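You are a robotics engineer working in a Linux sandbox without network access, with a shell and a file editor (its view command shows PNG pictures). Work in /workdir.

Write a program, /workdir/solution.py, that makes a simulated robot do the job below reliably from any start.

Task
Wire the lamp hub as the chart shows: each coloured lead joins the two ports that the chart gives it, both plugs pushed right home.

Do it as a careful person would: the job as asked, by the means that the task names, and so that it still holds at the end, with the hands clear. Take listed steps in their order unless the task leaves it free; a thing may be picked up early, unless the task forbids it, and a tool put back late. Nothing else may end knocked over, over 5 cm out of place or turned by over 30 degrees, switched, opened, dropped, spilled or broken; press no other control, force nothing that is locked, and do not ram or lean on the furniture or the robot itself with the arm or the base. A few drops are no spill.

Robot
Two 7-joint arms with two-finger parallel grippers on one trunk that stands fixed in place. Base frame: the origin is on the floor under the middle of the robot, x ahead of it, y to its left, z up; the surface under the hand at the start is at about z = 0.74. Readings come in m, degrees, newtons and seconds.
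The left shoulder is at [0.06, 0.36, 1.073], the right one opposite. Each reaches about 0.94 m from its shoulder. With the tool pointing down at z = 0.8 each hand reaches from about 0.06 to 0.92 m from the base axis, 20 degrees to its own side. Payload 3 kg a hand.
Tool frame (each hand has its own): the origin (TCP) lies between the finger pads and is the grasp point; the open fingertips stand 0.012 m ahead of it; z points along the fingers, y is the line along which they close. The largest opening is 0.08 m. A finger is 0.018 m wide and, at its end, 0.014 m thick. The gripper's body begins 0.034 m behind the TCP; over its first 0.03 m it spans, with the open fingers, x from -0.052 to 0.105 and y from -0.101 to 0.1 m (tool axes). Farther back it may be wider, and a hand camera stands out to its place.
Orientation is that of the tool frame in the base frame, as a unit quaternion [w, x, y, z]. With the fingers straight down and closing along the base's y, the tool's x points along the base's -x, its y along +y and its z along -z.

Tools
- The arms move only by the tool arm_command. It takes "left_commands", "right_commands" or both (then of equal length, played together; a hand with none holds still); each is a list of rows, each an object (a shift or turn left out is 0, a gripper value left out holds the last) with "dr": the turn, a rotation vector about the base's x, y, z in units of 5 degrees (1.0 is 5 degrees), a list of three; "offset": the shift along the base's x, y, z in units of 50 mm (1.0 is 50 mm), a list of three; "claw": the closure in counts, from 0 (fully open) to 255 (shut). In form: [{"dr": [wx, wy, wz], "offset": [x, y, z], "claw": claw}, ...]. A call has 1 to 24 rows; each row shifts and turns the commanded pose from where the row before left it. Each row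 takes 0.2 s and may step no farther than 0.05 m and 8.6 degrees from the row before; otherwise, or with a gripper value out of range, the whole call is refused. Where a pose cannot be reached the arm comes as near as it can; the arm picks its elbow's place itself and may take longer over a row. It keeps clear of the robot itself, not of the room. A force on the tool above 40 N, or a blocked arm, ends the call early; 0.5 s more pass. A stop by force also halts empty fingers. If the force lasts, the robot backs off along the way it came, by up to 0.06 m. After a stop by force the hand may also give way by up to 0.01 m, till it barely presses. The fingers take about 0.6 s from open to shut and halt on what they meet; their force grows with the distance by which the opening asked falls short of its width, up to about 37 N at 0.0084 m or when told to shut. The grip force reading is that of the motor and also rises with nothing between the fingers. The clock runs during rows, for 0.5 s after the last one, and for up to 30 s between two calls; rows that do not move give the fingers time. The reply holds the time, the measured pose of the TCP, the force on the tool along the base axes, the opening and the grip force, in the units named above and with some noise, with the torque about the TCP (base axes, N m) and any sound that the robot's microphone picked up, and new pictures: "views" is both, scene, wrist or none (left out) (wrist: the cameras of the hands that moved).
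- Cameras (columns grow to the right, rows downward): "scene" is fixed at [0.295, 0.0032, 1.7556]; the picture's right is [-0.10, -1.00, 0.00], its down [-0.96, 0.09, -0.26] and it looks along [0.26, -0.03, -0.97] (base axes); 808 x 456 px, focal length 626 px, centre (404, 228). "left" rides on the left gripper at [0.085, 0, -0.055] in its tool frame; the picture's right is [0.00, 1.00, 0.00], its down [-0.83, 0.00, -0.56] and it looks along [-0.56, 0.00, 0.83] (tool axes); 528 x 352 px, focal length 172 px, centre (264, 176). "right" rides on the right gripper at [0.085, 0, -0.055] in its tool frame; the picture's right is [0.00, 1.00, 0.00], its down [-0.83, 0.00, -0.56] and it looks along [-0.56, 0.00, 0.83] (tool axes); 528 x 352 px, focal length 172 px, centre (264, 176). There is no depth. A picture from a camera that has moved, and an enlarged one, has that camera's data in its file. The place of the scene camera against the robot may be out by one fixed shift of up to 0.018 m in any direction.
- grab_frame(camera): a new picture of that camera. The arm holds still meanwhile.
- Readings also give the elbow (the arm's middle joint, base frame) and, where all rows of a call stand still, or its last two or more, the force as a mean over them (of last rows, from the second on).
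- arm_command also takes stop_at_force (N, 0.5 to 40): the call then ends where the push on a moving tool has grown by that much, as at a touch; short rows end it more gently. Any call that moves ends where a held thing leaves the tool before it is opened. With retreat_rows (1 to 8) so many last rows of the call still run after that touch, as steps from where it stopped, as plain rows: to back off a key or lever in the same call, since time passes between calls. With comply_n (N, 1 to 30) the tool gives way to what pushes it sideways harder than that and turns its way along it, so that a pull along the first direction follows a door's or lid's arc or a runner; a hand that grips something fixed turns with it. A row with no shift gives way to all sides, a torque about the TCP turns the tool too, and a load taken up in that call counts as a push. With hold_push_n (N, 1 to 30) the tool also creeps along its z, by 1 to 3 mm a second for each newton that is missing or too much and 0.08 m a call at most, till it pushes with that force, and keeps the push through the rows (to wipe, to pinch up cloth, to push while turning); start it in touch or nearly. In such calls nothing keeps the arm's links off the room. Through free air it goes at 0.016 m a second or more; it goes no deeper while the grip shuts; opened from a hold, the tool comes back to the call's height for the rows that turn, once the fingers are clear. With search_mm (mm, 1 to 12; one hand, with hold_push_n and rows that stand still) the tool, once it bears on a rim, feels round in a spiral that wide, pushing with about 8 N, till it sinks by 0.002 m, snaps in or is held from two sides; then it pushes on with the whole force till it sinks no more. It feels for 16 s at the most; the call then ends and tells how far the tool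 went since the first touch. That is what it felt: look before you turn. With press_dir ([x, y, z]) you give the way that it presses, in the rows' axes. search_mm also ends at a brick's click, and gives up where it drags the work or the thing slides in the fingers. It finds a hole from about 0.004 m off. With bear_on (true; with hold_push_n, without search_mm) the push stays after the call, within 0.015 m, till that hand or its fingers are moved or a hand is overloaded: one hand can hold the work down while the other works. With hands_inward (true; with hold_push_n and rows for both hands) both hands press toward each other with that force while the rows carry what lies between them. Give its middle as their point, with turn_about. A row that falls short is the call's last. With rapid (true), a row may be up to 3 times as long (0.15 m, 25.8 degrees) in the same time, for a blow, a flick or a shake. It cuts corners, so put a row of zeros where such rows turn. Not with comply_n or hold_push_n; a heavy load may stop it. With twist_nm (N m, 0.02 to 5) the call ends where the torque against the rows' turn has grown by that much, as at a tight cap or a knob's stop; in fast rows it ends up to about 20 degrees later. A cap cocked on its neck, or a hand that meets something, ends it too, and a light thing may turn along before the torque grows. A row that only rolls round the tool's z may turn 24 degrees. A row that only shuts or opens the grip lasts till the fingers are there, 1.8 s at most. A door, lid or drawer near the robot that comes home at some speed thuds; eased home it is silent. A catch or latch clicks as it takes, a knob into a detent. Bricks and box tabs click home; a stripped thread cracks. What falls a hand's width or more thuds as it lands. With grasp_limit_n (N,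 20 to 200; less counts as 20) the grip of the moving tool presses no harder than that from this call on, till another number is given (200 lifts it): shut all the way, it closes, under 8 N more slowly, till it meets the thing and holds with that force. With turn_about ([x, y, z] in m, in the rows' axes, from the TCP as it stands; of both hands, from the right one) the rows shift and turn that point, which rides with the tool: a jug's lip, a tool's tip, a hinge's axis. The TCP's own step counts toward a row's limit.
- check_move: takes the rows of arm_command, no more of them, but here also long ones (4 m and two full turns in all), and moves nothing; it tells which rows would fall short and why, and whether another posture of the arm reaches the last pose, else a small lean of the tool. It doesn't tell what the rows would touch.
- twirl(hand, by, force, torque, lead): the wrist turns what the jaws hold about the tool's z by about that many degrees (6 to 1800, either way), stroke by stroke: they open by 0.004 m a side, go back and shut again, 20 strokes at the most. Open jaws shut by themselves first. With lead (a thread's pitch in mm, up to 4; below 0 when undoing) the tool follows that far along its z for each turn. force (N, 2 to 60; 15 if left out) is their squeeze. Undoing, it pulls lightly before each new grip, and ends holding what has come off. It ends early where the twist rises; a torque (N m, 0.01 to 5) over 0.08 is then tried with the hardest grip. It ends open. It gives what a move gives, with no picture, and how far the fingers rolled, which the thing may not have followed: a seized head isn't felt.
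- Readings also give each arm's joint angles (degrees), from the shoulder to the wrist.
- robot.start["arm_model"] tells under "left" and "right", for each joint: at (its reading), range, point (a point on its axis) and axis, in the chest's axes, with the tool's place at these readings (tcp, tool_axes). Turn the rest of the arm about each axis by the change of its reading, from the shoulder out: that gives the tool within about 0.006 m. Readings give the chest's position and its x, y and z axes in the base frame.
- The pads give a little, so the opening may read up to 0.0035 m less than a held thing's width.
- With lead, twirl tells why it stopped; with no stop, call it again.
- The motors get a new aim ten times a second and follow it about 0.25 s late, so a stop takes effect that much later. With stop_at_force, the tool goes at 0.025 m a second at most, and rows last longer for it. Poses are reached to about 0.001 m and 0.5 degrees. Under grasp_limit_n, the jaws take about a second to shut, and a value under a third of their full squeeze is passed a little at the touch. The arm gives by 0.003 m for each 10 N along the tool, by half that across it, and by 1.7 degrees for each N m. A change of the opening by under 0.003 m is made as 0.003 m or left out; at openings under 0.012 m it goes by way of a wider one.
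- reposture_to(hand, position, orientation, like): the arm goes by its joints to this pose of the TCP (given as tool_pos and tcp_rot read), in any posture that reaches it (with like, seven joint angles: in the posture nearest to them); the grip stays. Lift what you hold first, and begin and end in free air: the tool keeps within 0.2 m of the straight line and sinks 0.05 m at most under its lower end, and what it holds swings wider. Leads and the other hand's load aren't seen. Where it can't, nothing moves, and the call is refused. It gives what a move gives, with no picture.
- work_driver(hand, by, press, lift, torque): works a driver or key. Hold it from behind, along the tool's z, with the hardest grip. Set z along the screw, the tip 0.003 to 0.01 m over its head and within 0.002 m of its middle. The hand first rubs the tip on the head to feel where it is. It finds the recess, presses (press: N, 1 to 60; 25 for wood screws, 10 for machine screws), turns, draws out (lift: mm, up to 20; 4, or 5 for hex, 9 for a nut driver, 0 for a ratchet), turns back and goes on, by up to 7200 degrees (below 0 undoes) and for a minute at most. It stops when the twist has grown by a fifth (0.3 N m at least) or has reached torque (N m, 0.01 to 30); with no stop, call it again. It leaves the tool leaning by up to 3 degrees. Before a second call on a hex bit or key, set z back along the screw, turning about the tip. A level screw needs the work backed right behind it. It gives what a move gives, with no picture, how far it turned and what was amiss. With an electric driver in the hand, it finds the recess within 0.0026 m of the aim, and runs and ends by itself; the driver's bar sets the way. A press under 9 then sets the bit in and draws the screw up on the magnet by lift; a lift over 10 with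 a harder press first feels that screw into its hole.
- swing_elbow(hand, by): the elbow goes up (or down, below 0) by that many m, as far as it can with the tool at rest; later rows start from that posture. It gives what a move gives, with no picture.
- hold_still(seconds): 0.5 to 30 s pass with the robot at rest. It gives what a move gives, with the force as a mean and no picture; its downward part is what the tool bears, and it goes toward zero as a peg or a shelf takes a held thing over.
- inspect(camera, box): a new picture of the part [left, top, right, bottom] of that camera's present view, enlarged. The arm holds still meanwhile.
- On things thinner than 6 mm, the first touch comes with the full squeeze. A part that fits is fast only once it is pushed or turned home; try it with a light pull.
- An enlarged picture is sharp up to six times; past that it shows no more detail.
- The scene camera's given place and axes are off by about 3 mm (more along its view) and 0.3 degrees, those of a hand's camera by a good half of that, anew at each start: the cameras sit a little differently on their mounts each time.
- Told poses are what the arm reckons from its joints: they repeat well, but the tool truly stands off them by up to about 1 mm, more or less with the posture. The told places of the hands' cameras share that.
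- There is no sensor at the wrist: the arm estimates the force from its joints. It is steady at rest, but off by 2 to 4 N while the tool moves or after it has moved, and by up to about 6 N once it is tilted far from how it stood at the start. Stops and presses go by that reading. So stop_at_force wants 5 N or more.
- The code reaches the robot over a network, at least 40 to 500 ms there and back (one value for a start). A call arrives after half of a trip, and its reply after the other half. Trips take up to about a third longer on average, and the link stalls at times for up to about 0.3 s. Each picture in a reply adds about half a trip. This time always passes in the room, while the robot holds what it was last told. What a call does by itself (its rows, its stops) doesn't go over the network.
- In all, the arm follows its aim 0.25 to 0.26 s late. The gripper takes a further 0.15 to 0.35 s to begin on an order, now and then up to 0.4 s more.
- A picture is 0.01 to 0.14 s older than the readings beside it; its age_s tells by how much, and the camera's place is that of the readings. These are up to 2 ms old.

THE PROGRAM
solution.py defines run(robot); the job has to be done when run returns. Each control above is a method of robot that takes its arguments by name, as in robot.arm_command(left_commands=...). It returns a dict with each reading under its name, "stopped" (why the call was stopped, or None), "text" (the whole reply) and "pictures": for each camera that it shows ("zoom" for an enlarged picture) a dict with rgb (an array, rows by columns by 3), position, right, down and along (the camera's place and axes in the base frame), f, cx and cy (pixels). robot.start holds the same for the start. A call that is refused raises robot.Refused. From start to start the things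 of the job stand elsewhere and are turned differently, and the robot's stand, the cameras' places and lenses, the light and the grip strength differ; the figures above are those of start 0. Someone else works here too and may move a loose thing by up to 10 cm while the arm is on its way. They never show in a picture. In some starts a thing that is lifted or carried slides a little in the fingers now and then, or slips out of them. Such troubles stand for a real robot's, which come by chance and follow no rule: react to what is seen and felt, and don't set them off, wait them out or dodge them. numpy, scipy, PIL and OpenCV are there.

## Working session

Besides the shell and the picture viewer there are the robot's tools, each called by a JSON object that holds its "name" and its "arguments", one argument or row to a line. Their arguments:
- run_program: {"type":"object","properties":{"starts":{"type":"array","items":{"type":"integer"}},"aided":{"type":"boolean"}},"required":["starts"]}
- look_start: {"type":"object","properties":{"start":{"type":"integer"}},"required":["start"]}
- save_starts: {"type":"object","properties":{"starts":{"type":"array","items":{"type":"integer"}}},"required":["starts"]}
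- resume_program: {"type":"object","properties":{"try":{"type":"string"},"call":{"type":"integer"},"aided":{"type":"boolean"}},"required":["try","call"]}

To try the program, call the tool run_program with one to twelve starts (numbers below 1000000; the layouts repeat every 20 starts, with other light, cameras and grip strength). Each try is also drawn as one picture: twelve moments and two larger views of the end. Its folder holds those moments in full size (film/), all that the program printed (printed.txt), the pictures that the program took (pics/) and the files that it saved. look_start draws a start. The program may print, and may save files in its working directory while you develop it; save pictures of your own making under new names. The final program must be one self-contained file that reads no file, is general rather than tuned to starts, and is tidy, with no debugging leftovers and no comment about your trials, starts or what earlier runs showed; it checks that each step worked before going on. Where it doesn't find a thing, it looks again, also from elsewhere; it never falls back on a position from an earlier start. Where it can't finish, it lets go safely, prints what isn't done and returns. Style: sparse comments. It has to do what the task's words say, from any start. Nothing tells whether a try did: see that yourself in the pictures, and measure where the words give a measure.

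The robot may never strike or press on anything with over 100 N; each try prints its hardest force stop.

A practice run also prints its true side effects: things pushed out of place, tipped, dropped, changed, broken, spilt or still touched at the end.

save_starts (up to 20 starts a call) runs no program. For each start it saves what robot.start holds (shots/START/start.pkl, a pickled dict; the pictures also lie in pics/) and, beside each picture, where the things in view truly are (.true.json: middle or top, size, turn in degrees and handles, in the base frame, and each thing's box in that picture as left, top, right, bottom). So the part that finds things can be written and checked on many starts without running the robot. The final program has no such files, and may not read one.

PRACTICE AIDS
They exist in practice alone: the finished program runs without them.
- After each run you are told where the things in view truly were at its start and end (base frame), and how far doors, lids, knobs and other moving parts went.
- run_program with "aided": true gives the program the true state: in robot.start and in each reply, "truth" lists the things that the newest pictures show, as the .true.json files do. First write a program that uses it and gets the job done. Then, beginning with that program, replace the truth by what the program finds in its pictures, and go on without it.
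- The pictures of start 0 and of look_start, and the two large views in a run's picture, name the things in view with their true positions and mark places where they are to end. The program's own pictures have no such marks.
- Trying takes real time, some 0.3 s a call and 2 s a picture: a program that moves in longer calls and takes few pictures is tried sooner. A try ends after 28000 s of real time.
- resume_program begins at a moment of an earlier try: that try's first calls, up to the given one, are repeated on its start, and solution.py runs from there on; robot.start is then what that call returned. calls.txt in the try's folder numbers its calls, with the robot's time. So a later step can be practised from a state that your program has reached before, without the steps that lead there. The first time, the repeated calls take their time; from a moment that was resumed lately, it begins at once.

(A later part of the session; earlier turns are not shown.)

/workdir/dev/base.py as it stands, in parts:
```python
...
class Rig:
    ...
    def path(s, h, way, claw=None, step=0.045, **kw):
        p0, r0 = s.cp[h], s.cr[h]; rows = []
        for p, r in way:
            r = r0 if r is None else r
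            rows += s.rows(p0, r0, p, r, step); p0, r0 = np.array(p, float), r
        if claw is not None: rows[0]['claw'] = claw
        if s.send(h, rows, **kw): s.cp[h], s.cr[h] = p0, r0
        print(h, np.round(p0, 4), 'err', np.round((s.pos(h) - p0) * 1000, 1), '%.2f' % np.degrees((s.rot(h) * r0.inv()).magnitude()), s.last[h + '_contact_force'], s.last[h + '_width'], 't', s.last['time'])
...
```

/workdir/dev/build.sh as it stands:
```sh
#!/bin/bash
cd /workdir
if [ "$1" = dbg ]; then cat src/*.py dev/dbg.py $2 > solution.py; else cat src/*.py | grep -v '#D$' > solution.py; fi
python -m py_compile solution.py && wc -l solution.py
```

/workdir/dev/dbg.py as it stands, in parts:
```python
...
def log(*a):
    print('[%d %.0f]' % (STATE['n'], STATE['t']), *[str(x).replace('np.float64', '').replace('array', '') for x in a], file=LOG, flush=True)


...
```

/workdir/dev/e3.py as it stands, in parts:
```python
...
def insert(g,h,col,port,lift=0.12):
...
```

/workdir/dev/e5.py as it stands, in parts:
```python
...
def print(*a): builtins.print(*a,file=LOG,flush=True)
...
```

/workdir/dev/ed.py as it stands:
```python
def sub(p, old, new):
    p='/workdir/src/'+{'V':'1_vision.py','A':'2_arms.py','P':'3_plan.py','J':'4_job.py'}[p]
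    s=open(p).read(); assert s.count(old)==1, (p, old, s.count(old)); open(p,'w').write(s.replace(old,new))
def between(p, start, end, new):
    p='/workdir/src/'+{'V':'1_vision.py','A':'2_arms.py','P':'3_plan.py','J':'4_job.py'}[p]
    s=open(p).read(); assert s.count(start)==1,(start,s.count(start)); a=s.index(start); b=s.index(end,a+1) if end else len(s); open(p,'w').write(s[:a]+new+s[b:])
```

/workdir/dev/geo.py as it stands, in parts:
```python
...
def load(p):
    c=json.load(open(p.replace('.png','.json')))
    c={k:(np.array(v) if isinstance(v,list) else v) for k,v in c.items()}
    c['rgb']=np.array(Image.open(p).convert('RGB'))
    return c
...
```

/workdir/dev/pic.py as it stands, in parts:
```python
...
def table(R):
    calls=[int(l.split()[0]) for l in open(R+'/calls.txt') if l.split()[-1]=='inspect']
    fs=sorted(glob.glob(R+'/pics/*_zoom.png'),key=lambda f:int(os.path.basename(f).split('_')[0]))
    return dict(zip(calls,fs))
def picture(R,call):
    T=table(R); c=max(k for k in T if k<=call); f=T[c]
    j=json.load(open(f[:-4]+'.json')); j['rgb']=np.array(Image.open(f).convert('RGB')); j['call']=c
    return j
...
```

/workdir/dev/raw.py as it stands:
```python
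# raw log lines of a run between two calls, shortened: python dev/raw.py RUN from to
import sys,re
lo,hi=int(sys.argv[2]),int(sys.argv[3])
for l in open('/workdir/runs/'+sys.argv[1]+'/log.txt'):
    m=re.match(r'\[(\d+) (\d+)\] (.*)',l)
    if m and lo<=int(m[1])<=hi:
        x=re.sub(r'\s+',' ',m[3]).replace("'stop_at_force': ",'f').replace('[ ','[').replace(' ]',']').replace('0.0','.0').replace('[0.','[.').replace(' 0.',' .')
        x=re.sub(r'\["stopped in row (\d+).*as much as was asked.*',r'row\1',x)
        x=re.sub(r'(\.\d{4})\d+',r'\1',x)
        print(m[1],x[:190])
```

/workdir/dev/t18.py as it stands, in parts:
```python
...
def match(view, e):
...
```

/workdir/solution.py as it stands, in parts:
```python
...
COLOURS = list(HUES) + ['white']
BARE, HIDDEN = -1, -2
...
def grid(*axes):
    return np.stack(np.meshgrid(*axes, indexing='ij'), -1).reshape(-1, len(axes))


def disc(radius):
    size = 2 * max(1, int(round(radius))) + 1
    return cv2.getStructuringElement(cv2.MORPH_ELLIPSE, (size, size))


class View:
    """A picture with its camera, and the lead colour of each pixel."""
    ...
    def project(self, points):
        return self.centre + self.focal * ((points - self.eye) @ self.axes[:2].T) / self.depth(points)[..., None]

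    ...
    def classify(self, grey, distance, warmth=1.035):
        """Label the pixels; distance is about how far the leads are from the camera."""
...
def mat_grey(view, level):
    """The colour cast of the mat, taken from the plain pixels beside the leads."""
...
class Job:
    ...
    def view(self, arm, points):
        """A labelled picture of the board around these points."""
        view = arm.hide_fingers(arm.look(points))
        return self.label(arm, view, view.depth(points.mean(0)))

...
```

View /workdir/runs/024_start209/film.png

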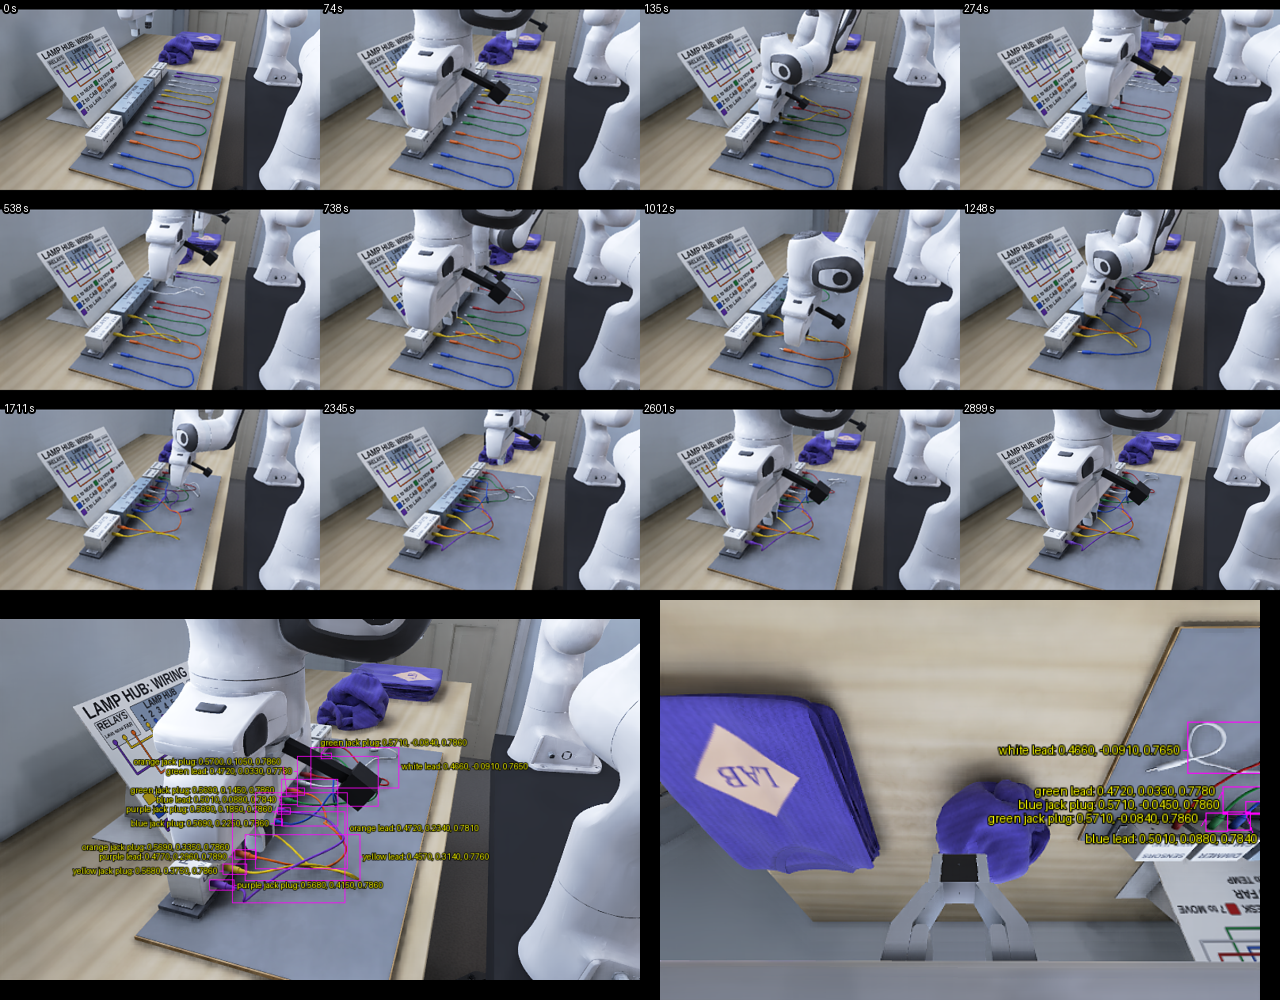

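```bash
cd /workdir; sed -n 1,175p src/1_vision.py; cat dev/pic.py; python dev/raw.py 024_start209 155 166 | cut -c1-220
```

```text
"""Wire the lamp hub: read the chart, find ports and plugs with the hand cameras, push each plug home."""
import contextlib
import itertools
from collections import Counter
from dataclasses import dataclass

import cv2
import numpy as np
from scipy import ndimage
from scipy.optimize import least_squares
from scipy.signal import find_peaks
from scipy.spatial.transform import Rotation

# Hue in degrees and least saturation of each lead, after balancing on the grey mat.
HUES = {'red': (1, 0.38), 'orange': (19, 0.50), 'yellow': (47, 0.53),
        'green': (131, 0.28), 'blue': (225, 0.35), 'purple': (272, 0.30)}
COLOURS = list(HUES) + ['white']
BARE, HIDDEN = -1, -2

# The plug: pin, barrel and strain relief, then the cord.
PIN, BARREL, RELIEF = 0.014, 0.0276, 0.010
RADIUS, ROOT, TAPER = 0.0055, 0.004, 0.125
UP = np.array([0.0, 0.0, 1.0])


def unit(v):
    return v / np.maximum(np.linalg.norm(v, axis=-1, keepdims=True), 1e-12)


def wrap(degrees):
    return (degrees + 180.0) % 360.0 - 180.0


def heading(yaw, pitch=0.0):
    yaw, pitch = np.broadcast_arrays(np.radians(yaw), np.radians(pitch))
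    return np.stack([np.cos(yaw) * np.cos(pitch), np.sin(yaw) * np.cos(pitch), np.sin(pitch)], -1)


def angles(direction):
    x, y, z = unit(direction)
    return np.degrees(np.arctan2(y, x)), np.degrees(np.arcsin(z))


def grid(*axes):
    return np.stack(np.meshgrid(*axes, indexing='ij'), -1).reshape(-1, len(axes))


def disc(radius):
    size = 2 * max(1, int(round(radius))) + 1
    return cv2.getStructuringElement(cv2.MORPH_ELLIPSE, (size, size))


class View:
    """A picture with its camera, and the lead colour of each pixel."""

    def __init__(self, picture):
        self.picture = picture  #D
        self.rgb = picture['rgb'].astype(np.float32)
        self.eye = np.array(picture['position'], float)
        self.axes = np.array([picture['right'], picture['down'], picture['along']], float)
        self.focal = float(picture['f'])
        self.centre = np.array([picture['cx'], picture['cy']], float) - 0.5
        self.hidden = np.zeros(self.rgb.shape[:2], np.uint8)
        self.balanced = self.labels = None
        self.shows = lambda points: True

    def depth(self, points):
        return np.maximum((points - self.eye) @ self.axes[2], 1e-3)

    def project(self, points):
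        return self.centre + self.focal * ((points - self.eye) @ self.axes[:2].T) / self.depth(points)[..., None]

    def rays(self, pixels):
        return unit((np.asarray(pixels) - self.centre) / self.focal @ self.axes[:2] + self.axes[2])

    def on_level(self, pixels, height):
        rays = self.rays(pixels)
        return self.eye + rays * ((height - self.eye[2]) / np.minimum(rays[..., 2:], -1e-3))

    def hide(self, corners):
        """Mark what a convex body covers."""
        corners = corners[self.depth(corners) > 0.005]
        if len(corners) > 2:
            outline = cv2.convexHull(np.clip(self.project(corners), -3e4, 3e4).round().astype(np.int32))
            cv2.fillConvexPoly(self.hidden, outline, 1)

    def classify(self, grey, distance, warmth=1.035):
        """Label the pixels; distance is about how far the leads are from the camera."""
        self.balanced = cv2.GaussianBlur(self.rgb, (0, 0), 0.7) / (255.0 * np.float32(grey))
        hue, saturation, value = cv2.split(cv2.cvtColor(self.balanced, cv2.COLOR_RGB2HSV))
        gaps = np.stack([np.abs(wrap(hue - h)) for h, _ in HUES.values()])
        nearest = gaps.argmin(0)
        floor = np.array([s for _, s in HUES.values()])[nearest]
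        vivid = (saturation > floor) & (gaps.min(0) < 22) & (saturation * value > 0.05)
        labels = np.where(vivid, nearest, BARE).astype(np.int8)

        # White is told from the mat by being warmer, and brighter than its surroundings in every channel.
        per_mm = self.focal / distance / 1000
        level = self.balanced.min(2)
        plain = (labels == BARE) & (self.hidden == 0)
        if plain.any():
            near = ndimage.distance_transform_edt(~plain, return_distances=False, return_indices=True)
            scale = min(1.0, 0.5 / per_mm)
            small = cv2.resize(level[tuple(near)], None, fx=scale, fy=scale, interpolation=cv2.INTER_AREA)
            ground = cv2.medianBlur(np.clip(small * 230, 0, 255).astype(np.uint8), 2 * int(25 * per_mm * scale) + 1)
            ground = cv2.resize(ground.astype(np.float32) / 230, level.shape[::-1])
            soft = cv2.GaussianBlur(self.balanced, (0, 0), 1.0)
            warm = soft[..., 0] > warmth * soft[..., 2]
            white = plain & warm & (level > 1.15 * ground + 0.01) & (saturation < 0.3)
            white = cv2.morphologyEx(white.astype(np.uint8), cv2.MORPH_OPEN, np.ones((2, 2), np.uint8), anchor=(0, 0))
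            labels[white > 0] = COLOURS.index('white')
        if per_mm > 2:
            for k in np.unique(labels[labels >= 0]):
                filled = cv2.morphologyEx((labels == k).astype(np.uint8), cv2.MORPH_CLOSE, disc(0.7 * per_mm))
                labels[(filled > 0) & (labels == BARE)] = k
        labels[self.hidden > 0] = HIDDEN
        self.labels = labels
        return self

    def lookup(self, image, pixels, outside):
        at = np.round(pixels).astype(int)
        rows, columns = image.shape
        inside = (at[..., 0] >= 0) & (at[..., 0] < columns) & (at[..., 1] >= 0) & (at[..., 1] < rows)
        return np.where(inside, image[np.clip(at[..., 1], 0, rows - 1), np.clip(at[..., 0], 0, columns - 1)], outside)

    def label_at(self, points):
        return self.lookup(self.labels, self.project(points), HIDDEN)

    def strength(self, colour):
        """An image that steps down where a thing of this colour ends."""
        if colour == 'white':
            return self.balanced.mean(2)
        pure = cv2.cvtColor(np.float32([[[HUES[colour][0], 1, 1]]]), cv2.COLOR_HSV2RGB)[0, 0]
        return self.balanced @ unit(pure - pure.mean())


def mat_grey(view, level):
    """The colour cast of the mat, taken from the plain pixels beside the leads."""
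    view.classify(np.ones(3), view.eye[2] - level)
    leads = np.isin(view.labels, [COLOURS.index(c) for c in ('red', 'green', 'orange', 'blue')]).astype(np.uint8)
    leads = cv2.morphologyEx(leads, cv2.MORPH_OPEN, np.ones((2, 2), np.uint8))
    beside = (cv2.dilate(leads, disc(14)) > cv2.dilate(leads, disc(4))) & (view.labels == BARE)
    beside &= view.rgb.mean(2) > 60
    if beside.sum() < 200:
        return None
    grey = np.median(view.rgb[beside] / view.rgb[beside].mean(1, keepdims=True), 0)
    return grey / grey[1]


# A plug's pose is x, y, z of its barrel's middle, then the yaw and pitch of its pin.

def silhouette(poses, eye):
    """Points on the plug's outline as seen from eye, and the outward direction at each."""
    middle, axis = poses[..., None, :3], heading(poses[..., 3], poses[..., 4])[..., None, :]
    sight = unit(middle - eye)
    side = unit(np.cross(axis, sight))
    ahead = np.cross(sight, side)
    slant = np.sum(axis * sight, -1, keepdims=True)
    lift = np.cross(side, axis)
    lift = lift * np.where(np.sum(lift * ahead, -1, keepdims=True) < 0, -1.0, 1.0)

    half = BARREL / 2
    model = [(s, RADIUS, phi) for s in np.linspace(0.002 - half, half - 0.002, 6) for phi in (0, 180)]
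    model += [(half - 0.0003, RADIUS - 0.0004, phi) for phi in (25, 42, 58, 74, 106, 122, 138, 155)]
    model += [(0.0003 - half, RADIUS - 0.00065, phi) for phi in (-18, -30, -150, -162)]
    model += [(-half - s, ROOT - TAPER * s, phi) for s in (0.005, 0.007, 0.009) for phi in (0, 180)]
    s, r, phi = np.array(model).T[:, :, None]
    cos, sin = np.cos(np.radians(phi)), np.sin(np.radians(phi))
    points = middle + s * axis + r * (cos * side + sin * lift)
    return points, unit(cos * side * np.maximum(np.abs(slant), 0.15) + sin * ahead)


def agreement(views, colour, poses, margin):
    """From 0 to 1: how well a plug at each pose explains the pictures."""
    own = COLOURS.index(colour)
import sys,glob,json,os,numpy as np
from PIL import Image, ImageDraw
def table(R):
    calls=[int(l.split()[0]) for l in open(R+'/calls.txt') if l.split()[-1]=='inspect']
    fs=sorted(glob.glob(R+'/pics/*_zoom.png'),key=lambda f:int(os.path.basename(f).split('_')[0]))
    return dict(zip(calls,fs))
def picture(R,call):
    T=table(R); c=max(k for k in T if k<=call); f=T[c]
    j=json.load(open(f[:-4]+'.json')); j['rgb']=np.array(Image.open(f).convert('RGB')); j['call']=c
    return j
if __name__=='__main__':
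    R='/workdir/runs/'+sys.argv[1]; cols=int(sys.argv[2]); ims=[]
    for a in sys.argv[3:]:
        if ':' in a: r,a=a.split(':'); R='/workdir/runs/'+r
        p=picture(R,int(a)); im=Image.fromarray(p['rgb']); ImageDraw.Draw(im).text((4,4),str(p['call']),fill=(255,255,0)); ims.append(im)
    w,h=528,352; M=Image.new('RGB',(w*cols,h*((len(ims)+cols-1)//cols)))
    for k,i in enumerate(ims): M.paste(i,((k%cols)*w,(k//cols)*h))
    M.save('/workdir/v/a.png')
155 repostured left [-5. -30. 29. 157. 18. 52. 9.] [.0006 .0002 -.0003]
157 hub at [.4003 -0.3005 .05] score .95
157 loose white [((0.67), -202, 62, -2), ((0.57), -201, 64, 0), ((0.55), -203, 53, -3), ((0.46), -252, 60, -6), ((0.45), -251, 52, -1), ((0.45), -204, 73, -176)]
157 MOVE white (-252, 60, -6) right port 13 cost 2.3
158  > left at [.4194 .5498 .9998] F [2.2 -2.3 .8] w .0 
159  > right at [.5038 -.0791 .8508] F [-1.2 .4 -1.6] w .0 
161  > right at [.504 -0.1803 .8501] F [.8 1.4 -1.7] w .0 
163  > right at [.5586 -0.1296 .8493] F [-2. -1.4 -0.6] w .0 
164 study white rough [.517 -0.1323 .7554 -6. .] fit None
164 SETBACK no loose white plug was seen from close by
165  > right at [.3964 .0692 1.0005] F [1.9 -0.4 -1.6] w .0 
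166 repostured right [41. 4. 11. 124. -1. 51. 53.] [-.0001 .0001 -.0001]
```

```bash
cd /workdir; python dev/pic.py 024_start209 3 3 4 160 162 164 157
```

```text
(no output)
```

View /workdir/v/a.png

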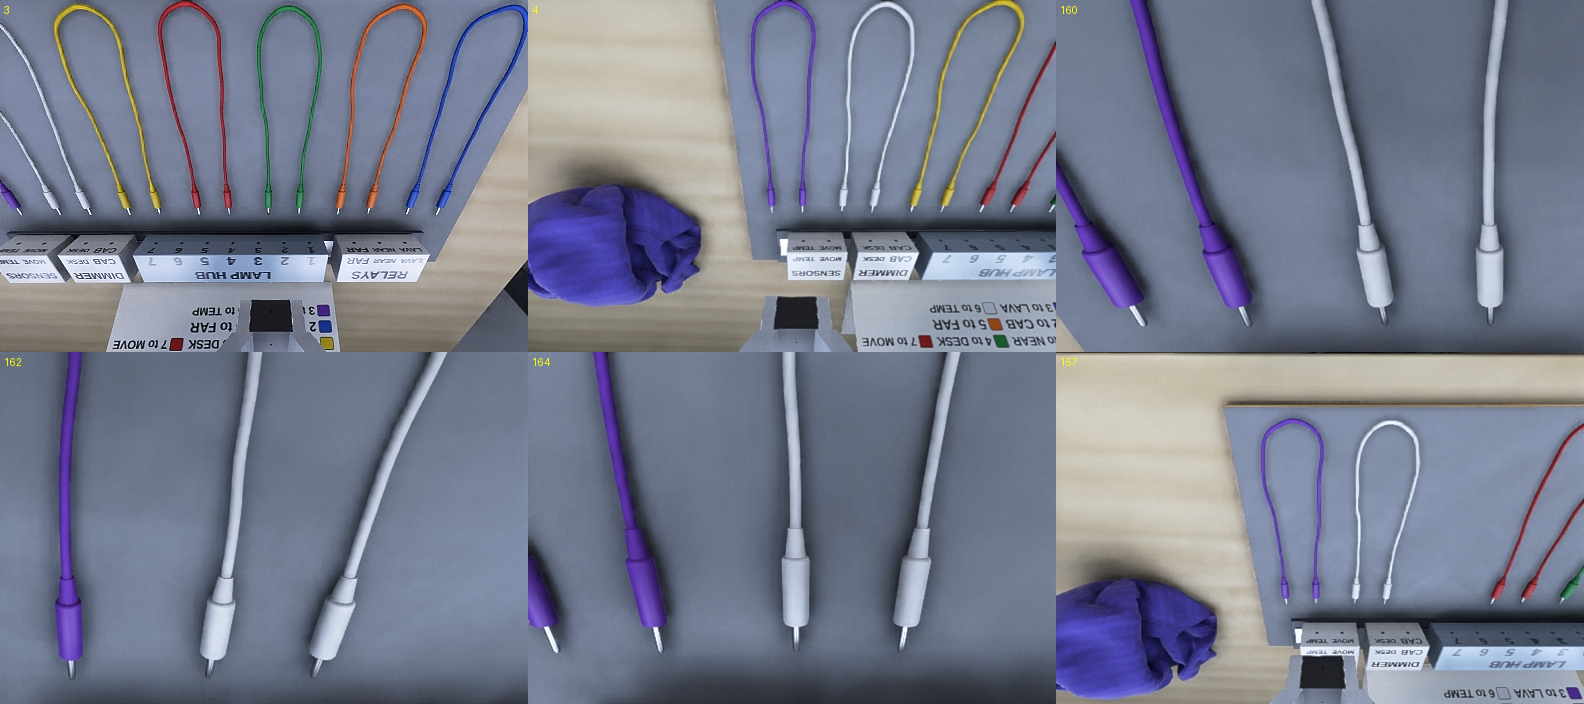

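```bash
cd /workdir; python - <<'EOF'
import pickle,glob
for r in sorted(glob.glob('runs/0[12][45]_start*')):
    f=sorted(glob.glob(r+'/k*_state.pkl'))
    if not f: continue
    s=pickle.load(open(f[0],'rb'))
    print(r[-12:], [g.round(3).tolist() for g in s['grey']])
EOF
```

```text
015_start140 [[0.9190000295639038, 1.0, 1.180999994277954], [0.9020000100135803, 1.0, 1.1770000457763672]]
015_start143 [[0.8349999785423279, 1.0, 1.159000039100647], [0.921999990940094, 1.0, 1.1430000066757202]]
015_start145 [[0.9620000123977661, 1.0, 1.1050000190734863], [0.9490000009536743, 1.0, 1.121999979019165]]
015_start146 [[0.9620000123977661, 1.0, 1.1349999904632568], [0.8899999856948853, 1.0, 1.1679999828338623]]
015_start150 [[0.8859999775886536, 1.0, 1.190000057220459], [0.906000018119812, 1.0, 1.184000015258789]]
015_start151 [[0.8999999761581421, 1.0, 1.1180000305175781], [0.9350000023841858, 1.0, 1.1019999980926514]]
015_start152 [[0.9359999895095825, 1.0, 1.1619999408721924], [0.9470000267028809, 1.0, 1.121000051498413]]
015_start153 [[0.9089999794960022, 1.0, 1.1640000343322754], [0.9350000023841858, 1.0, 1.1480000019073486]]
015_start154 [[0.9079999923706055, 1.0, 1.1779999732971191], [0.9350000023841858, 1.0, 1.1519999504089355]]
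015_start155 [[0.9020000100135803, 1.0, 1.1729999780654907], [0.9150000214576721, 1.0, 1.1100000143051147]]
015_start158 [[0.9440000057220459, 1.0, 1.1480000019073486], [0.8999999761581421, 1.0, 1.1729999780654907]]
015_start159 [[0.9419999718666077, 1.0, 1.1299999952316284], [0.9200000166893005, 1.0, 1.1330000162124634]]
024_start209 [[0.9229999780654907, 1.0, 1.1990000009536743], [0.9269999861717224, 1.0, 1.1130000352859497]]
024_start222 [[0.906000018119812, 1.0, 1.1759999990463257], [0.8939999938011169, 1.0, 1.1640000343322754]]
024_start223 [[0.9430000185966492, 1.0, 1.1269999742507935], [0.9160000085830688, 1.0, 1.1540000438690186]]
024_start225 [[0.9089999794960022, 1.0, 1.1720000505447388], [0.8889999985694885, 1.0, 1.1699999570846558]]
024_start226 [[0.9160000085830688, 1.0, 1.1829999685287476], [0.925000011920929, 1.0, 1.121999979019165]]
024_start229 [[0.9340000152587891, 1.0, 1.1360000371932983], [0.9010000228881836, 1.0, 1.128999948501587]]
024_start230 [[0.953000009059906, 1.0, 1.121999979019165], [0.9359999895095825, 1.0, 1.1180000305175781]]
024_start231 [[0.9520000219345093, 1.0, 1.149999976158142], [0.9610000252723694, 1.0, 1.1069999933242798]]
024_start232 [[0.9150000214576721, 1.0, 1.1699999570846558], [0.9350000023841858, 1.0, 1.1440000534057617]]
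024_start234 [[0.9850000143051147, 1.0, 1.1089999675750732], [0.9129999876022339, 1.0, 1.1480000019073486]]
024_start238 [[0.9559999704360962, 1.0, 1.13100004196167], [0.9300000071525574, 1.0, 1.1770000457763672]]
024_start239 [[0.8690000176429749, 1.0, 1.194000005722046], [0.9589999914169312, 1.0, 1.1360000371932983]]
```

```bash
cd /workdir; sed -n 175,290p src/1_vision.py; cat > dev/t30.py <<'EOF'
import sys,glob,re,pickle,numpy as np,cv2
sys.path.insert(0,'/workdir/dev')
from pic import picture, table
import json
from PIL import Image
for R in sorted(glob.glob('/workdir/runs/024_start*')+glob.glob('/workdir/runs/015_start*')+glob.glob('/workdir/runs/018_start*')):
    s=pickle.load(open(sorted(glob.glob(R+'/k*_state.pkl'))[0],'rb'))
    T=table(R); out=[]; side=None
    for l in open(R+'/log.txt'):
        m=re.match(r'\[(\d+) \d+\] MOVE white .*\) (left|right)',l)
        if m: side=m.group(2)
        m=re.match(r'\[(\d+) \d+\] study white',l)
        if m and len(out)<3:
            c=int(m.group(1)); rgb=np.array(Image.open(T[c]).convert('RGB')).astype(np.float32)
            g=s['grey'][side=='right']; b=cv2.GaussianBlur(rgb,(0,0),1.2)/g
            lev=b.min(2); med=np.median(lev); sat=1-b.min(2)/b.max(2)
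            w=(lev>1.3*med)&(sat<0.3); mat=(np.abs(lev/med-1)<0.1)&(sat<0.2)
            ratio=b[...,0]/b[...,2]
            out.append('%s w %.3f (p10 %.3f) mat %.3f (p90 %.3f) rel %.3f'%(side[0],np.median(ratio[w]),np.percentile(ratio[w],10),np.median(ratio[mat]),np.percentile(ratio[mat],90),np.median(ratio[w])/np.median(ratio[mat])))
    print(R[-12:],' | '.join(out[:2]))
EOF
python dev/t30.py
```

```text
    own = COLOURS.index(colour)
    total, count = 0.0, 0.0
    for view in views:
        points, out = silhouette(poses, view.eye)
        inner, outer = view.label_at(points - margin * out), view.label_at(points + margin * out)
        seen = (inner != HIDDEN) & (outer != HIDDEN) & view.shows(points)
        total = total + (seen * ((inner == own) + 0.4 * ((inner >= 0) & (inner != own)) - (outer == own))).sum(-1)
        count = count + np.maximum(seen.sum(-1), 0.4 * seen.shape[-1])
    return total / count


def tail_sign(view, colour, poses):
    """From -1 to 1: whether the cord runs on behind each pose rather than ahead of it."""
    axis = heading(poses[:, 3])[:, None, None]
    steps = np.array([0.019, 0.022, 0.025, 0.028, 0.031])[:, None, None]
    across = np.linspace(-0.003, 0.003, 5)[:, None] * np.cross(UP, axis)
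    behind, ahead = [(view.label_at(poses[:, None, None, :3] + sign * steps * axis + across)
                      == COLOURS.index(colour)).any(2).mean(1) for sign in (-1, 1)]
    return behind - ahead


def spot_plugs(view, colour, level):
    """Rough poses of this colour's plugs, taken to lie at that level, as (score, pose), best first."""
    mask = (view.labels == COLOURS.index(colour)).astype(np.uint8)
    per_mm = view.focal / max(view.eye[2] - level, 0.05) / 1000
    thick = cv2.distanceTransform(cv2.morphologyEx(mask, cv2.MORPH_CLOSE, disc(0.8 * per_mm)), cv2.DIST_L2, 5)
    pixels = np.argwhere(thick > 1.2)[:, ::-1]
    if not len(pixels):
        return []
    points = view.on_level(pixels, level)
    scale = view.depth(points) / view.focal
    radius = thick[pixels[:, 1], pixels[:, 0]] * scale
    widest = cv2.dilate(thick, disc(6 * per_mm))[pixels[:, 1], pixels[:, 0]] * scale
    points = points[(radius > 0.003) & (widest < 0.0135) & (scale < 0.003)]
    points = np.unique(np.round(points[:, :2] / 0.002), axis=0)[:1500] * 0.002
    if not len(points):
        return []
    poses = np.array([[x, y, level, yaw, 0.0] for x, y in points for yaw in range(-180, 180, 12)])
    scores = 0.8 * agreement([view], colour, poses, 0.0025) + 0.2 * tail_sign(view, colour, poses)
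    found = []
    while scores.max() > 0.45 and len(found) < 4:
        best = poses[scores.argmax()]
        near = best + grid(*[np.linspace(-0.002, 0.002, 5)] * 2, [0.0], np.linspace(-8, 8, 5), [0.0])
        fine = agreement([view], colour, near, 0.0025) + agreement([view], colour, near, 0.0015)
        fine = 0.4 * fine + 0.2 * tail_sign(view, colour, near)
        found.append((fine.max(), near[fine > fine.max() - 0.015].mean(0)))
        offset = poses[:, :3] - best[:3]
        axis = heading(best[3])
        scores[(np.abs(offset @ axis) < 0.02) & (np.abs(offset @ np.cross(UP, axis)) < 0.008)] = 0
    return sorted(found, key=lambda item: -item[0])


def doubt(view, pose):
    """What speaks against a plug at this pose: no glinting pin ahead of it, or a poor sight of it."""
    ahead = grid(BARREL / 2 + np.linspace(0.004, 0.012, 5), np.linspace(-0.006, 0.006, 13))
    pixels = view.project(pose[:3] + ahead @ heading(pose[3] + np.array([0, 90])))
    shine = np.log(view.lookup(view.rgb.min(2), pixels, 0) + 10).reshape(5, 13).mean(0)
    glint = np.clip((shine[4:9].max() - max(shine[:2].mean(), shine[-2:].mean())) / 0.35, 0, 1)
    unseen = (view.label_at(silhouette(pose, view.eye)[0]) == HIDDEN).mean()
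    return 0.15 * (1 - glint) + 0.7 * unseen + 0.8 * max(np.linalg.norm(pose[:3] - view.eye) - 0.38, 0)


def fit_plug(views, colour, expected, spread):
    """Draw the outline onto the edges in the pictures; spread weighs how near it stays to the expected pose.

    Returns the pose and the share of the outline that found its edge."""
    own, pose = COLOURS.index(colour), expected
    images = [view.strength(colour) for view in views]
    units, share = np.array([0.001, 0.001, 0.001, 2.0, 2.0]), 0.0
    for reach in (0.003, 0.002, 0.0012, 0.0008):
        marks, usable = [], 0
        for view, image in zip(views, images):
            points, out = silhouette(pose, view.eye)
            scale = view.depth(pose[:3]) / view.focal
            at = view.project(points)
            normal = unit(view.project(points + 1e-4 * out) - at)
            steps = np.arange(-reach / scale - 1.5, reach / scale + 1.6, 0.5)
            line = at[:, None] + steps[:, None] * normal[:, None]
            profile = ndimage.map_coordinates(image, [line[..., 1], line[..., 0]], order=1, mode='nearest')
            fall = -ndimage.gaussian_filter1d(profile, 1.5, axis=1, order=1, mode='nearest')
            best = fall.argmax(1)
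            labels = view.lookup(view.labels, line, HIDDEN)
            clear = (labels != HIDDEN).all(1) & view.shows(points)
            usable += clear.sum()
            peak = fall.max(1)
            good = clear & (labels == own).any(1) & (best > 0) & (best < len(steps) - 1)
            if good.sum() > 3:
                good &= peak > 0.25 * np.median(peak[good])
                marks.append((view, good, normal[good], line[np.arange(len(best)), best][good], scale))

        def misses(trial):
            return np.concatenate([
                scale * np.sum((view.project(silhouette(trial, view.eye)[0][good]) - edge) * normal, 1)
                for view, good, normal, edge, scale in marks])

        def misfit(step):
            trial = pose + step * units
            miss = misses(trial) / (reach / 4)
            return np.r_[reach / 0.0008 * np.sign(miss) * np.sqrt(np.log1p(miss ** 2)), (trial - expected) / spread]

        if not marks:
            return pose, 0.0
        pose = pose + least_squares(misfit, np.zeros(5), max_nfev=25).x * units
        share = (np.abs(misses(pose)) < 0.0005).sum() / max(usable, 12)
    return pose, share


def rims(poses):
    """Points on a plug's rims and flanks as seen from behind and above, and the way that the edge runs at each."""
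    middle, axis = poses[..., None, :3], heading(poses[..., 3], poses[..., 4])[..., None, :]
    side = unit(np.cross(axis, UP))
    top = np.cross(side, axis)
    half = BARREL / 2
    model = [(half - 0.0003, RADIUS - 0.0004, phi) for phi in np.linspace(35, 145, 10)]
    model += [(0.0003 - half, RADIUS - 0.0006, phi) for phi in (-18, -32, -148, -162)]
    model += [(-half - s, ROOT - TAPER * s, phi) for s in (0, RELIEF) for phi in np.linspace(22, 158, 8)]
015_start140 r w 1.111 (p10 1.079) mat 0.992 (p90 1.001) rel 1.120 | r w 1.106 (p10 1.080) mat 0.991 (p90 1.001) rel 1.116
015_start143 r w 1.110 (p10 1.082) mat 0.992 (p90 1.002) rel 1.119 | r w 1.110 (p10 1.082) mat 0.993 (p90 1.004) rel 1.118
015_start145 r w 1.083 (p10 1.067) mat 0.987 (p90 0.994) rel 1.098 | l w 1.090 (p10 1.072) mat 0.996 (p90 1.005) rel 1.095
015_start146 r w 1.111 (p10 1.085) mat 0.986 (p90 0.992) rel 1.127 | l w 1.107 (p10 1.088) mat 0.998 (p90 1.003) rel 1.110
015_start150 r w 1.103 (p10 1.079) mat 0.989 (p90 1.000) rel 1.115 | r w 1.093 (p10 1.072) mat 0.989 (p90 1.000) rel 1.105
015_start151 r w 1.113 (p10 1.094) mat 0.983 (p90 0.994) rel 1.132 | r w 1.125 (p10 1.100) mat 0.985 (p90 0.996) rel 1.142
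015_start152 r w 1.114 (p10 1.087) mat 0.993 (p90 1.002) rel 1.122 | r w 1.118 (p10 1.091) mat 0.992 (p90 1.001) rel 1.127
015_start153 r w 1.112 (p10 1.085) mat 0.998 (p90 1.007) rel 1.114 | l w 1.124 (p10 1.098) mat 1.007 (p90 1.015) rel 1.116
015_start154 r w 1.080 (p10 1.059) mat 0.981 (p90 0.992) rel 1.100 | l w 1.091 (p10 1.072) mat 0.995 (p90 1.008) rel 1.097
015_start155 r w 1.090 (p10 1.070) mat 0.988 (p90 0.996) rel 1.104 | l w 1.095 (p10 1.078) mat 0.996 (p90 1.004) rel 1.099
015_start158 r w 1.107 (p10 1.078) mat 0.990 (p90 1.000) rel 1.118 | r w 1.106 (p10 1.077) mat 0.990 (p90 1.000) rel 1.117
015_start159 r w 1.100 (p10 1.074) mat 0.990 (p90 0.998) rel 1.111 | l w 1.104 (p10 1.082) mat 0.997 (p90 1.003) rel 1.107
018_start180 r w 1.079 (p10 1.061) mat 0.984 (p90 0.991) rel 1.097 | r w 1.084 (p10 1.061) mat 0.990 (p90 0.998) rel 1.095
018_start183 r w 1.098 (p10 1.070) mat 0.983 (p90 0.991) rel 1.117 | r w 1.102 (p10 1.073) mat 0.984 (p90 0.992) rel 1.120
018_start185 r w 1.080 (p10 1.060) mat 0.985 (p90 0.993) rel 1.096 | l w 1.079 (p10 1.060) mat 0.990 (p90 0.998) rel 1.091
018_start186 r w 1.120 (p10 1.089) mat 0.997 (p90 1.006) rel 1.123 | l w 1.108 (p10 1.085) mat 0.997 (p90 1.007) rel 1.112
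018_start187 r w 1.101 (p10 1.080) mat 0.992 (p90 1.006) rel 1.109 | r w 1.116 (p10 1.083) mat 0.995 (p90 1.007) rel 1.121
018_start188 r w 1.131 (p10 1.105) mat 1.011 (p90 1.020) rel 1.118 | r w 1.125 (p10 1.096) mat 1.014 (p90 1.022) rel 1.109
018_start190 r w 1.090 (p10 1.071) mat 0.990 (p90 0.997) rel 1.102 | r w 1.093 (p10 1.073) mat 0.992 (p90 0.998) rel 1.102
018_start191 r w 1.149 (p10 1.124) mat 0.993 (p90 1.006) rel 1.157 | r w 1.149 (p10 1.127) mat 0.994 (p90 1.006) rel 1.156
018_start192 r w 1.099 (p10 1.072) mat 0.987 (p90 0.997) rel 1.113 | r w 1.102 (p10 1.077) mat 0.992 (p90 1.001) rel 1.111
018_start193 r w 1.087 (p10 1.067) mat 0.982 (p90 0.992) rel 1.108 | l w 1.105 (p10 1.081) mat 0.996 (p90 1.007) rel 1.110
018_start195 l w 1.104 (p10 1.085) mat 1.004 (p90 1.013) rel 1.100 | r w 1.117 (p10 1.090) mat 1.003 (p90 1.011) rel 1.114
018_start199 r w 1.090 (p10 1.068) mat 0.987 (p90 0.996) rel 1.105 | l w 1.106 (p10 1.080) mat 0.991 (p90 0.997) rel 1.117
024_start209 r w 1.029 (p10 1.006) mat 0.929 (p90 0.936) rel 1.108 | l w 1.016 (p10 0.997) mat 1.029 (p90 1.074) rel 0.988
024_start222 l w 1.115 (p10 1.090) mat 0.998 (p90 1.010) rel 1.117 | r w 1.110 (p10 1.083) mat 0.993 (p90 1.002) rel 1.118
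024_start223 r w 1.106 (p10 1.079) mat 0.991 (p90 0.999) rel 1.116 | r w 1.114 (p10 1.087) mat 0.994 (p90 1.001) rel 1.121
024_start225 l w 1.123 (p10 1.095) mat 1.002 (p90 1.012) rel 1.121 | r w 1.121 (p10 1.091) mat 0.997 (p90 1.008) rel 1.124
024_start226 r w 1.113 (p10 1.091) mat 1.000 (p90 1.008) rel 1.113 | l w 1.108 (p10 1.088) mat 1.006 (p90 1.015) rel 1.102
024_start229 r w 1.031 (p10 1.004) mat 0.924 (p90 0.932) rel 1.116 | l w 1.095 (p10 1.070) mat 0.989 (p90 0.998) rel 1.107
024_start230 r w 1.078 (p10 1.063) mat 0.985 (p90 0.994) rel 1.095 | r w 1.076 (p10 1.060) mat 0.981 (p90 0.990) rel 1.097
024_start231 r w 1.153 (p10 1.123) mat 1.012 (p90 1.025) rel 1.140 | r w 1.156 (p10 1.129) mat 1.014 (p90 1.026) rel 1.140
024_start232 r w 1.131 (p10 1.101) mat 0.997 (p90 1.007) rel 1.135 | r w 1.137 (p10 1.106) mat 0.998 (p90 1.008) rel 1.139
024_start234 l w 1.090 (p10 1.070) mat 0.993 (p90 1.004) rel 1.097 | r w 1.085 (p10 1.064) mat 0.981 (p90 0.990) rel 1.106
024_start238 r w 1.087 (p10 1.063) mat 0.983 (p90 0.991) rel 1.106 | r w 1.095 (p10 1.065) mat 0.983 (p90 0.991) rel 1.114
024_start239 r w 1.073 (p10 1.057) mat 0.979 (p90 0.989) rel 1.096 | l w 1.089 (p10 1.072) mat 0.986 (p90 0.994) rel 1.105
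```

```bash
cd /workdir; cat > /tmp/e.py <<'EOF'
import sys; sys.path.insert(0,'/workdir/dev')
from ed import *
between('V', 'def mat_grey(view, level):', "# A plug's pose is", '''def mat_grey(view, level):
    """The colour cast of the mat: the commonest among the plain pixels beside the leads."""
    view.classify(np.ones(3), view.eye[2] - level)
    leads = np.isin(view.labels, [COLOURS.index(c) for c in ('red', 'green', 'orange', 'blue')]).astype(np.uint8)
    leads = cv2.morphologyEx(leads, cv2.MORPH_OPEN, np.ones((2, 2), np.uint8))
    leads[cv2.dilate(cv2.erode(leads, disc(8)), disc(24)) > 0] = 0
    beside = (cv2.dilate(leads, disc(14)) > cv2.dilate(leads, disc(4))) & (view.labels == BARE)
    beside &= view.rgb.mean(2) > 60
    if beside.sum() < 200:
        return None
    casts = view.balanced[beside] / np.maximum(view.balanced[beside][:, 1:2], 0.01)
    grey = np.median(casts, 0)
    for _ in range(5):
        gaps = np.linalg.norm(casts - grey, axis=1)
        grey = casts[gaps <= np.median(gaps)].mean(0)
    return grey


''')
EOF
cp solution.py /tmp/old_sol.py; python /tmp/e.py; cat src/*.py | grep -v '#D$' > /tmp/new_sol.py; cp old/final_019.py /tmp/old_sol.py; cat > dev/t31.py <<'EOF'
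import sys,glob,numpy as np
sys.path[:0]=['/workdir/dev','/tmp']
import old_sol as O, new_sol as N
from pic import picture
L=[(.628,-.062),(.679,.02),(.579,.077),(.576,-.077),(.63,.079),(.579,-.034),(.677,.086),(.684,-.011),(.675,.017),(.576,.118),(.584,-.063),(.726,.052),(.726,-.03),(.628,.016),(.579,.104),(.632,.101),(.683,.038),(.685,.037),(.579,-.069),(.585,.005)]
rows=[]
for R in sorted(glob.glob('/workdir/runs/01[25689]_start*')+glob.glob('/workdir/runs/024_start*')):
    n=int(R.split('start')[1]); x,y=L[n%20]
    for call in (3,4):
        try: p=picture(R,call)
        except Exception as e: continue
        v=N.View(p); o=O.mat_grey(O.View(p),.75); g=N.mat_grey(v,.75)
        px=v.project(N.grid(np.linspace(x-.22,x-.05,60),np.linspace(y-.36,y+.36,200),[.75])).round().astype(int)
        px=px[(px>=0).all(1)&(px[:,0]<528)&(px[:,1]<352)]
        c=v.rgb[px[:,1],px[:,0]][v.labels[px[:,1],px[:,0]]==-1]; ref=np.median(c/c[:,1:2],0)
        f=lambda a:a[0]/a[2]/(ref[0]/ref[2])
        rows.append((R[-12:],call,f(o),f(g),np.abs(g/ref-1).max()))
for r in sorted(rows,key=lambda r:-abs(r[2]-1))[:10]: print('%s %d old %.3f new %.3f maxerr %.3f'%r)
print()
for r in sorted(rows,key=lambda r:-abs(r[3]-1))[:5]: print('%s %d old %.3f new %.3f maxerr %.3f'%r)
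a=np.array([r[2:] for r in rows]); print(len(a),a.mean(0),a.std(0))
EOF
python dev/t31.py
```

```text
016_start167 3 old 1.163 new 1.012 maxerr 0.011
019_start209 4 old 1.081 new 1.001 maxerr 0.001
024_start209 4 old 1.080 new 1.001 maxerr 0.001
024_start229 4 old 1.077 new 1.002 maxerr 0.001
016_start169 4 old 1.025 new 1.002 maxerr 0.001
024_start234 4 old 1.015 new 1.002 maxerr 0.001
015_start154 4 old 1.013 new 1.000 maxerr 0.001
012_start124 4 old 1.013 new 1.002 maxerr 0.002
012_start129 4 old 1.013 new 1.004 maxerr 0.003
016_start174 4 old 1.011 new 1.001 maxerr 0.001

024_start232 3 old 0.990 new 0.982 maxerr 0.012
018_start191 3 old 0.994 new 0.987 maxerr 0.009
016_start167 3 old 1.163 new 1.012 maxerr 0.011
018_start191 4 old 0.998 new 0.989 maxerr 0.009
012_start132 4 old 0.998 new 0.992 maxerr 0.008
144 [1.0033138  0.998085   0.00217575] [0.01821705 0.00337062 0.00185584]
```

```bash
cd /workdir; for r in runs/024_start*; do echo "== $r $(grep -c MOVE $r/log.txt) moves"; grep -E "SETBACK|NOTE|proud \[[0-9]|SLID|out of reach" $r/log.txt | grep -v "white plug was" | cut -c1-150 | head -12; grep "hub at" $r/log.txt | tail -1; done; grep -E "MOVE|SETBACK" runs/024_start229/log.txt | cut -c1-100 | head -70
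```

```text
== runs/024_start209 47 moves
[1222 1986] NOTE clings 0.003
[1226 1995] NOTE clings 0.0029
[1822 2860] hub at [ 1.0008 -6.2956  0.15  ] score 0.94
== runs/024_start222 19 moves
[68 101] SETBACK the left hand was stopped: stopped in row 2 (left hand): the force on the tool changed by as much as was asked; the commanded pose no
[921 1574] hub at [ 0.6038 -6.6989  0.1   ] score 0.92
== runs/024_start223 19 moves
[935 1737] hub at [-0.7    -7.0003 -0.05  ] score 0.97
== runs/024_start225 19 moves
[892 1433] in hand [ 1.1539  0.4885  1.5129  0.     -0.5   ] share 1.11 SLID w 0.0096
[921 1464] hub at [-0. -6.  0.] score 0.93
== runs/024_start226 19 moves
[136 249] in hand [-0.9548 -0.0153 -1.2837  0.      2.    ] share 1.11 SLID w 0.0095
[917 1687] hub at [ 1.2995 -8.6951  0.1   ] score 0.95
== runs/024_start229 36 moves
[1022 1952] in hand [ 0.8125 -0.1903  1.1417  0.     -4.5   ] share 1.05 SLID w 0.0097
[1134 2119] SETBACK the white plug has moved
[1293 2414] hub at [ 2.3    -6.9997  0.05  ] score 0.75
== runs/024_start230 18 moves
[873 1366] in hand [-0.5811  0.5012 -1.0493  0.      4.5   ] share 1.07 SLID w 0.0096
[903 1396] hub at [-0.6003 -5.7005  0.05  ] score 0.95
== runs/024_start231 21 moves
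[978 1568] hub at [ 0.3997 -7.7005  0.05  ] score 0.93
== runs/024_start232 19 moves
[933 1606] hub at [-0.   -8.   -0.05] score 0.96
== runs/024_start234 19 moves
[822 1316] in hand [ 0.0002 -0.1     0.      0.      3.    ] share 1.06 SLID w 0.0097
[908 1469] in hand [1.527  0.0922 0.3265 0.     0.    ] share 1.12 SLID w 0.0097
[936 1502] hub at [ 0.4005 -6.301   0.1   ] score 0.96
== runs/024_start238 18 moves
[912 1522] hub at [ 0.0005 -6.4    -0.05  ] score 0.96
== runs/024_start239 19 moves
[713 1328] in hand [ 0.1304 -0.2006  0.3778  0.      4.    ] share 0.98 SLID w 0.0097
[948 1782] hub at [-0.0044 -7.     -0.1   ] score 0.93
[59 97] MOVE yellow (-140, 67, 0) left port 3 cost 3.8
[114 201] MOVE yellow (-75, 61, -36) left port 1 cost 1.7
[167 302] MOVE white (-250, 69, 0) right port 13 cost 2.3
[174 314] SETBACK no loose white plug was seen from close by
[183 326] MOVE white (-251, 68, 0) left port 8 cost 2.7
[237 426] MOVE white (-192, 59, 0) right port 13 cost 1.2
[244 440] SETBACK no loose white plug was seen from close by
[253 451] MOVE white (-84, 38, 10) right port 13 cost 1.3
[260 464] SETBACK no loose white plug was seen from close by
[270 479] MOVE white (-189, 68, 0) right port 13 cost 2.7
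[277 493] SETBACK no loose white plug was seen from close by
[286 506] MOVE white (-37, 60, 24) right port 13 cost 1.6
[293 520] SETBACK no loose white plug was seen from close by
[302 532] MOVE white (217, 49, 25) left (-99, 118) cost 3.9
[309 546] SETBACK no loose white plug was seen from close by
[319 564] MOVE white (216, 67, 14) left (-99, 118) cost 5.4
[326 578] SETBACK no loose white plug was seen from close by
[335 593] MOVE white (-156, 207, 156) right port 13 cost 1.3
[342 607] SETBACK no loose white plug was seen from close by
[351 618] MOVE white (209, 87, -178) left (-99, 118) cost 5.4
[358 632] SETBACK no loose white plug was seen from close by
[368 651] MOVE white (212, 86, -168) left (-99, 118) cost 6.9
[375 664] SETBACK no loose white plug was seen from close by
[385 680] SETBACK a white plug was not found
[394 694] MOVE white (-191, 65, 3) left (-219, 118) cost 3.3
[427 766] MOVE white (-222, 117, -36) right port 13 cost 1.2
[434 780] SETBACK no loose white plug was seen from close by
[444 794] MOVE red (-30, 62, 1) right port 9 cost 4.5
[498 886] MOVE red (19, 68, 0) right port 12 cost 1.6
[548 980] MOVE green (80, 63, 0) right port 6 cost 2.9
[592 1064] MOVE green (130, 63, -1) right port 11 cost 1.8
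[644 1165] MOVE orange (236, 68, 2) left port 7 cost 5.8
[673 1224] MOVE orange (262, 119, 0) left port 7 cost 4.8
[728 1336] MOVE orange (174, 64, -11) left port 2 cost 1.2
[779 1426] MOVE blue (348, 64, 0) left port 4 cost 5.7
[836 1532] MOVE blue (289, 63, 15) left (-7, 186) cost 4.0
[869 1615] MOVE blue (-16, 179, -40) right port 10 cost 1.3
[914 1705] MOVE purple (-359, 69, 0) right (-41, 212) cost 9.2
[947 1781] MOVE purple (-297, 71, -25) left port 5 cost 4.5
[999 1886] MOVE purple (-34, 213, 80) left port 0 cost 2.0
[1093 2051] MOVE white (-226, 118, -36) right port 13 cost 2.7
[1100 2064] SETBACK no loose white plug was seen from close by
[1108 2075] MOVE white (-164, 158, -46) right port 13 cost 1.3
[1115 2087] SETBACK no loose white plug was seen from close by
[1124 2100] MOVE white (-141, 194, 120) right port 13 cost 2.8
[1134 2119] SETBACK the white plug has moved
[1147 2139] MOVE white (-227, 117, -36) left (-279, 138) cost 3.2
[1176 2198] MOVE white (-237, 178, -52) right port 13 cost 1.2
[1183 2212] SETBACK no loose white plug was seen from close by
[1192 2225] MOVE white (-237, 179, -52) right port 13 cost 2.7
[1199 2238] SETBACK no loose white plug was seen from close by
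[1209 2252] MOVE white (-238, 177, -52) left (-279, 140) cost 3.2
[1242 2325] MOVE white (-286, 134, -36) right port 13 cost 1.2
```

```bash
cd /workdir; dev/build.sh; awk 'length>120' solution.py | wc -l; python -m pyflakes solution.py 2>&1 | head; grep -n -E "#D|log\(|keep\(|open\(" solution.py; rm -rf old/src_run025; cp -r src old/src_run025; cp solution.py old/final_025.py
```

```text
1470 solution.py
0
python3.13: No module named pyflakes
235:    shine = np.log(view.lookup(view.rgb.min(2), pixels, 0) + 10).reshape(5, 13).mean(0)
305:    dy, dx = np.gradient(cv2.GaussianBlur(np.log(view.rgb + 15), (0, 0), 1.2), axis=(0, 1))
681:        grey = np.log(view.rgb.mean(2) + 10)
```

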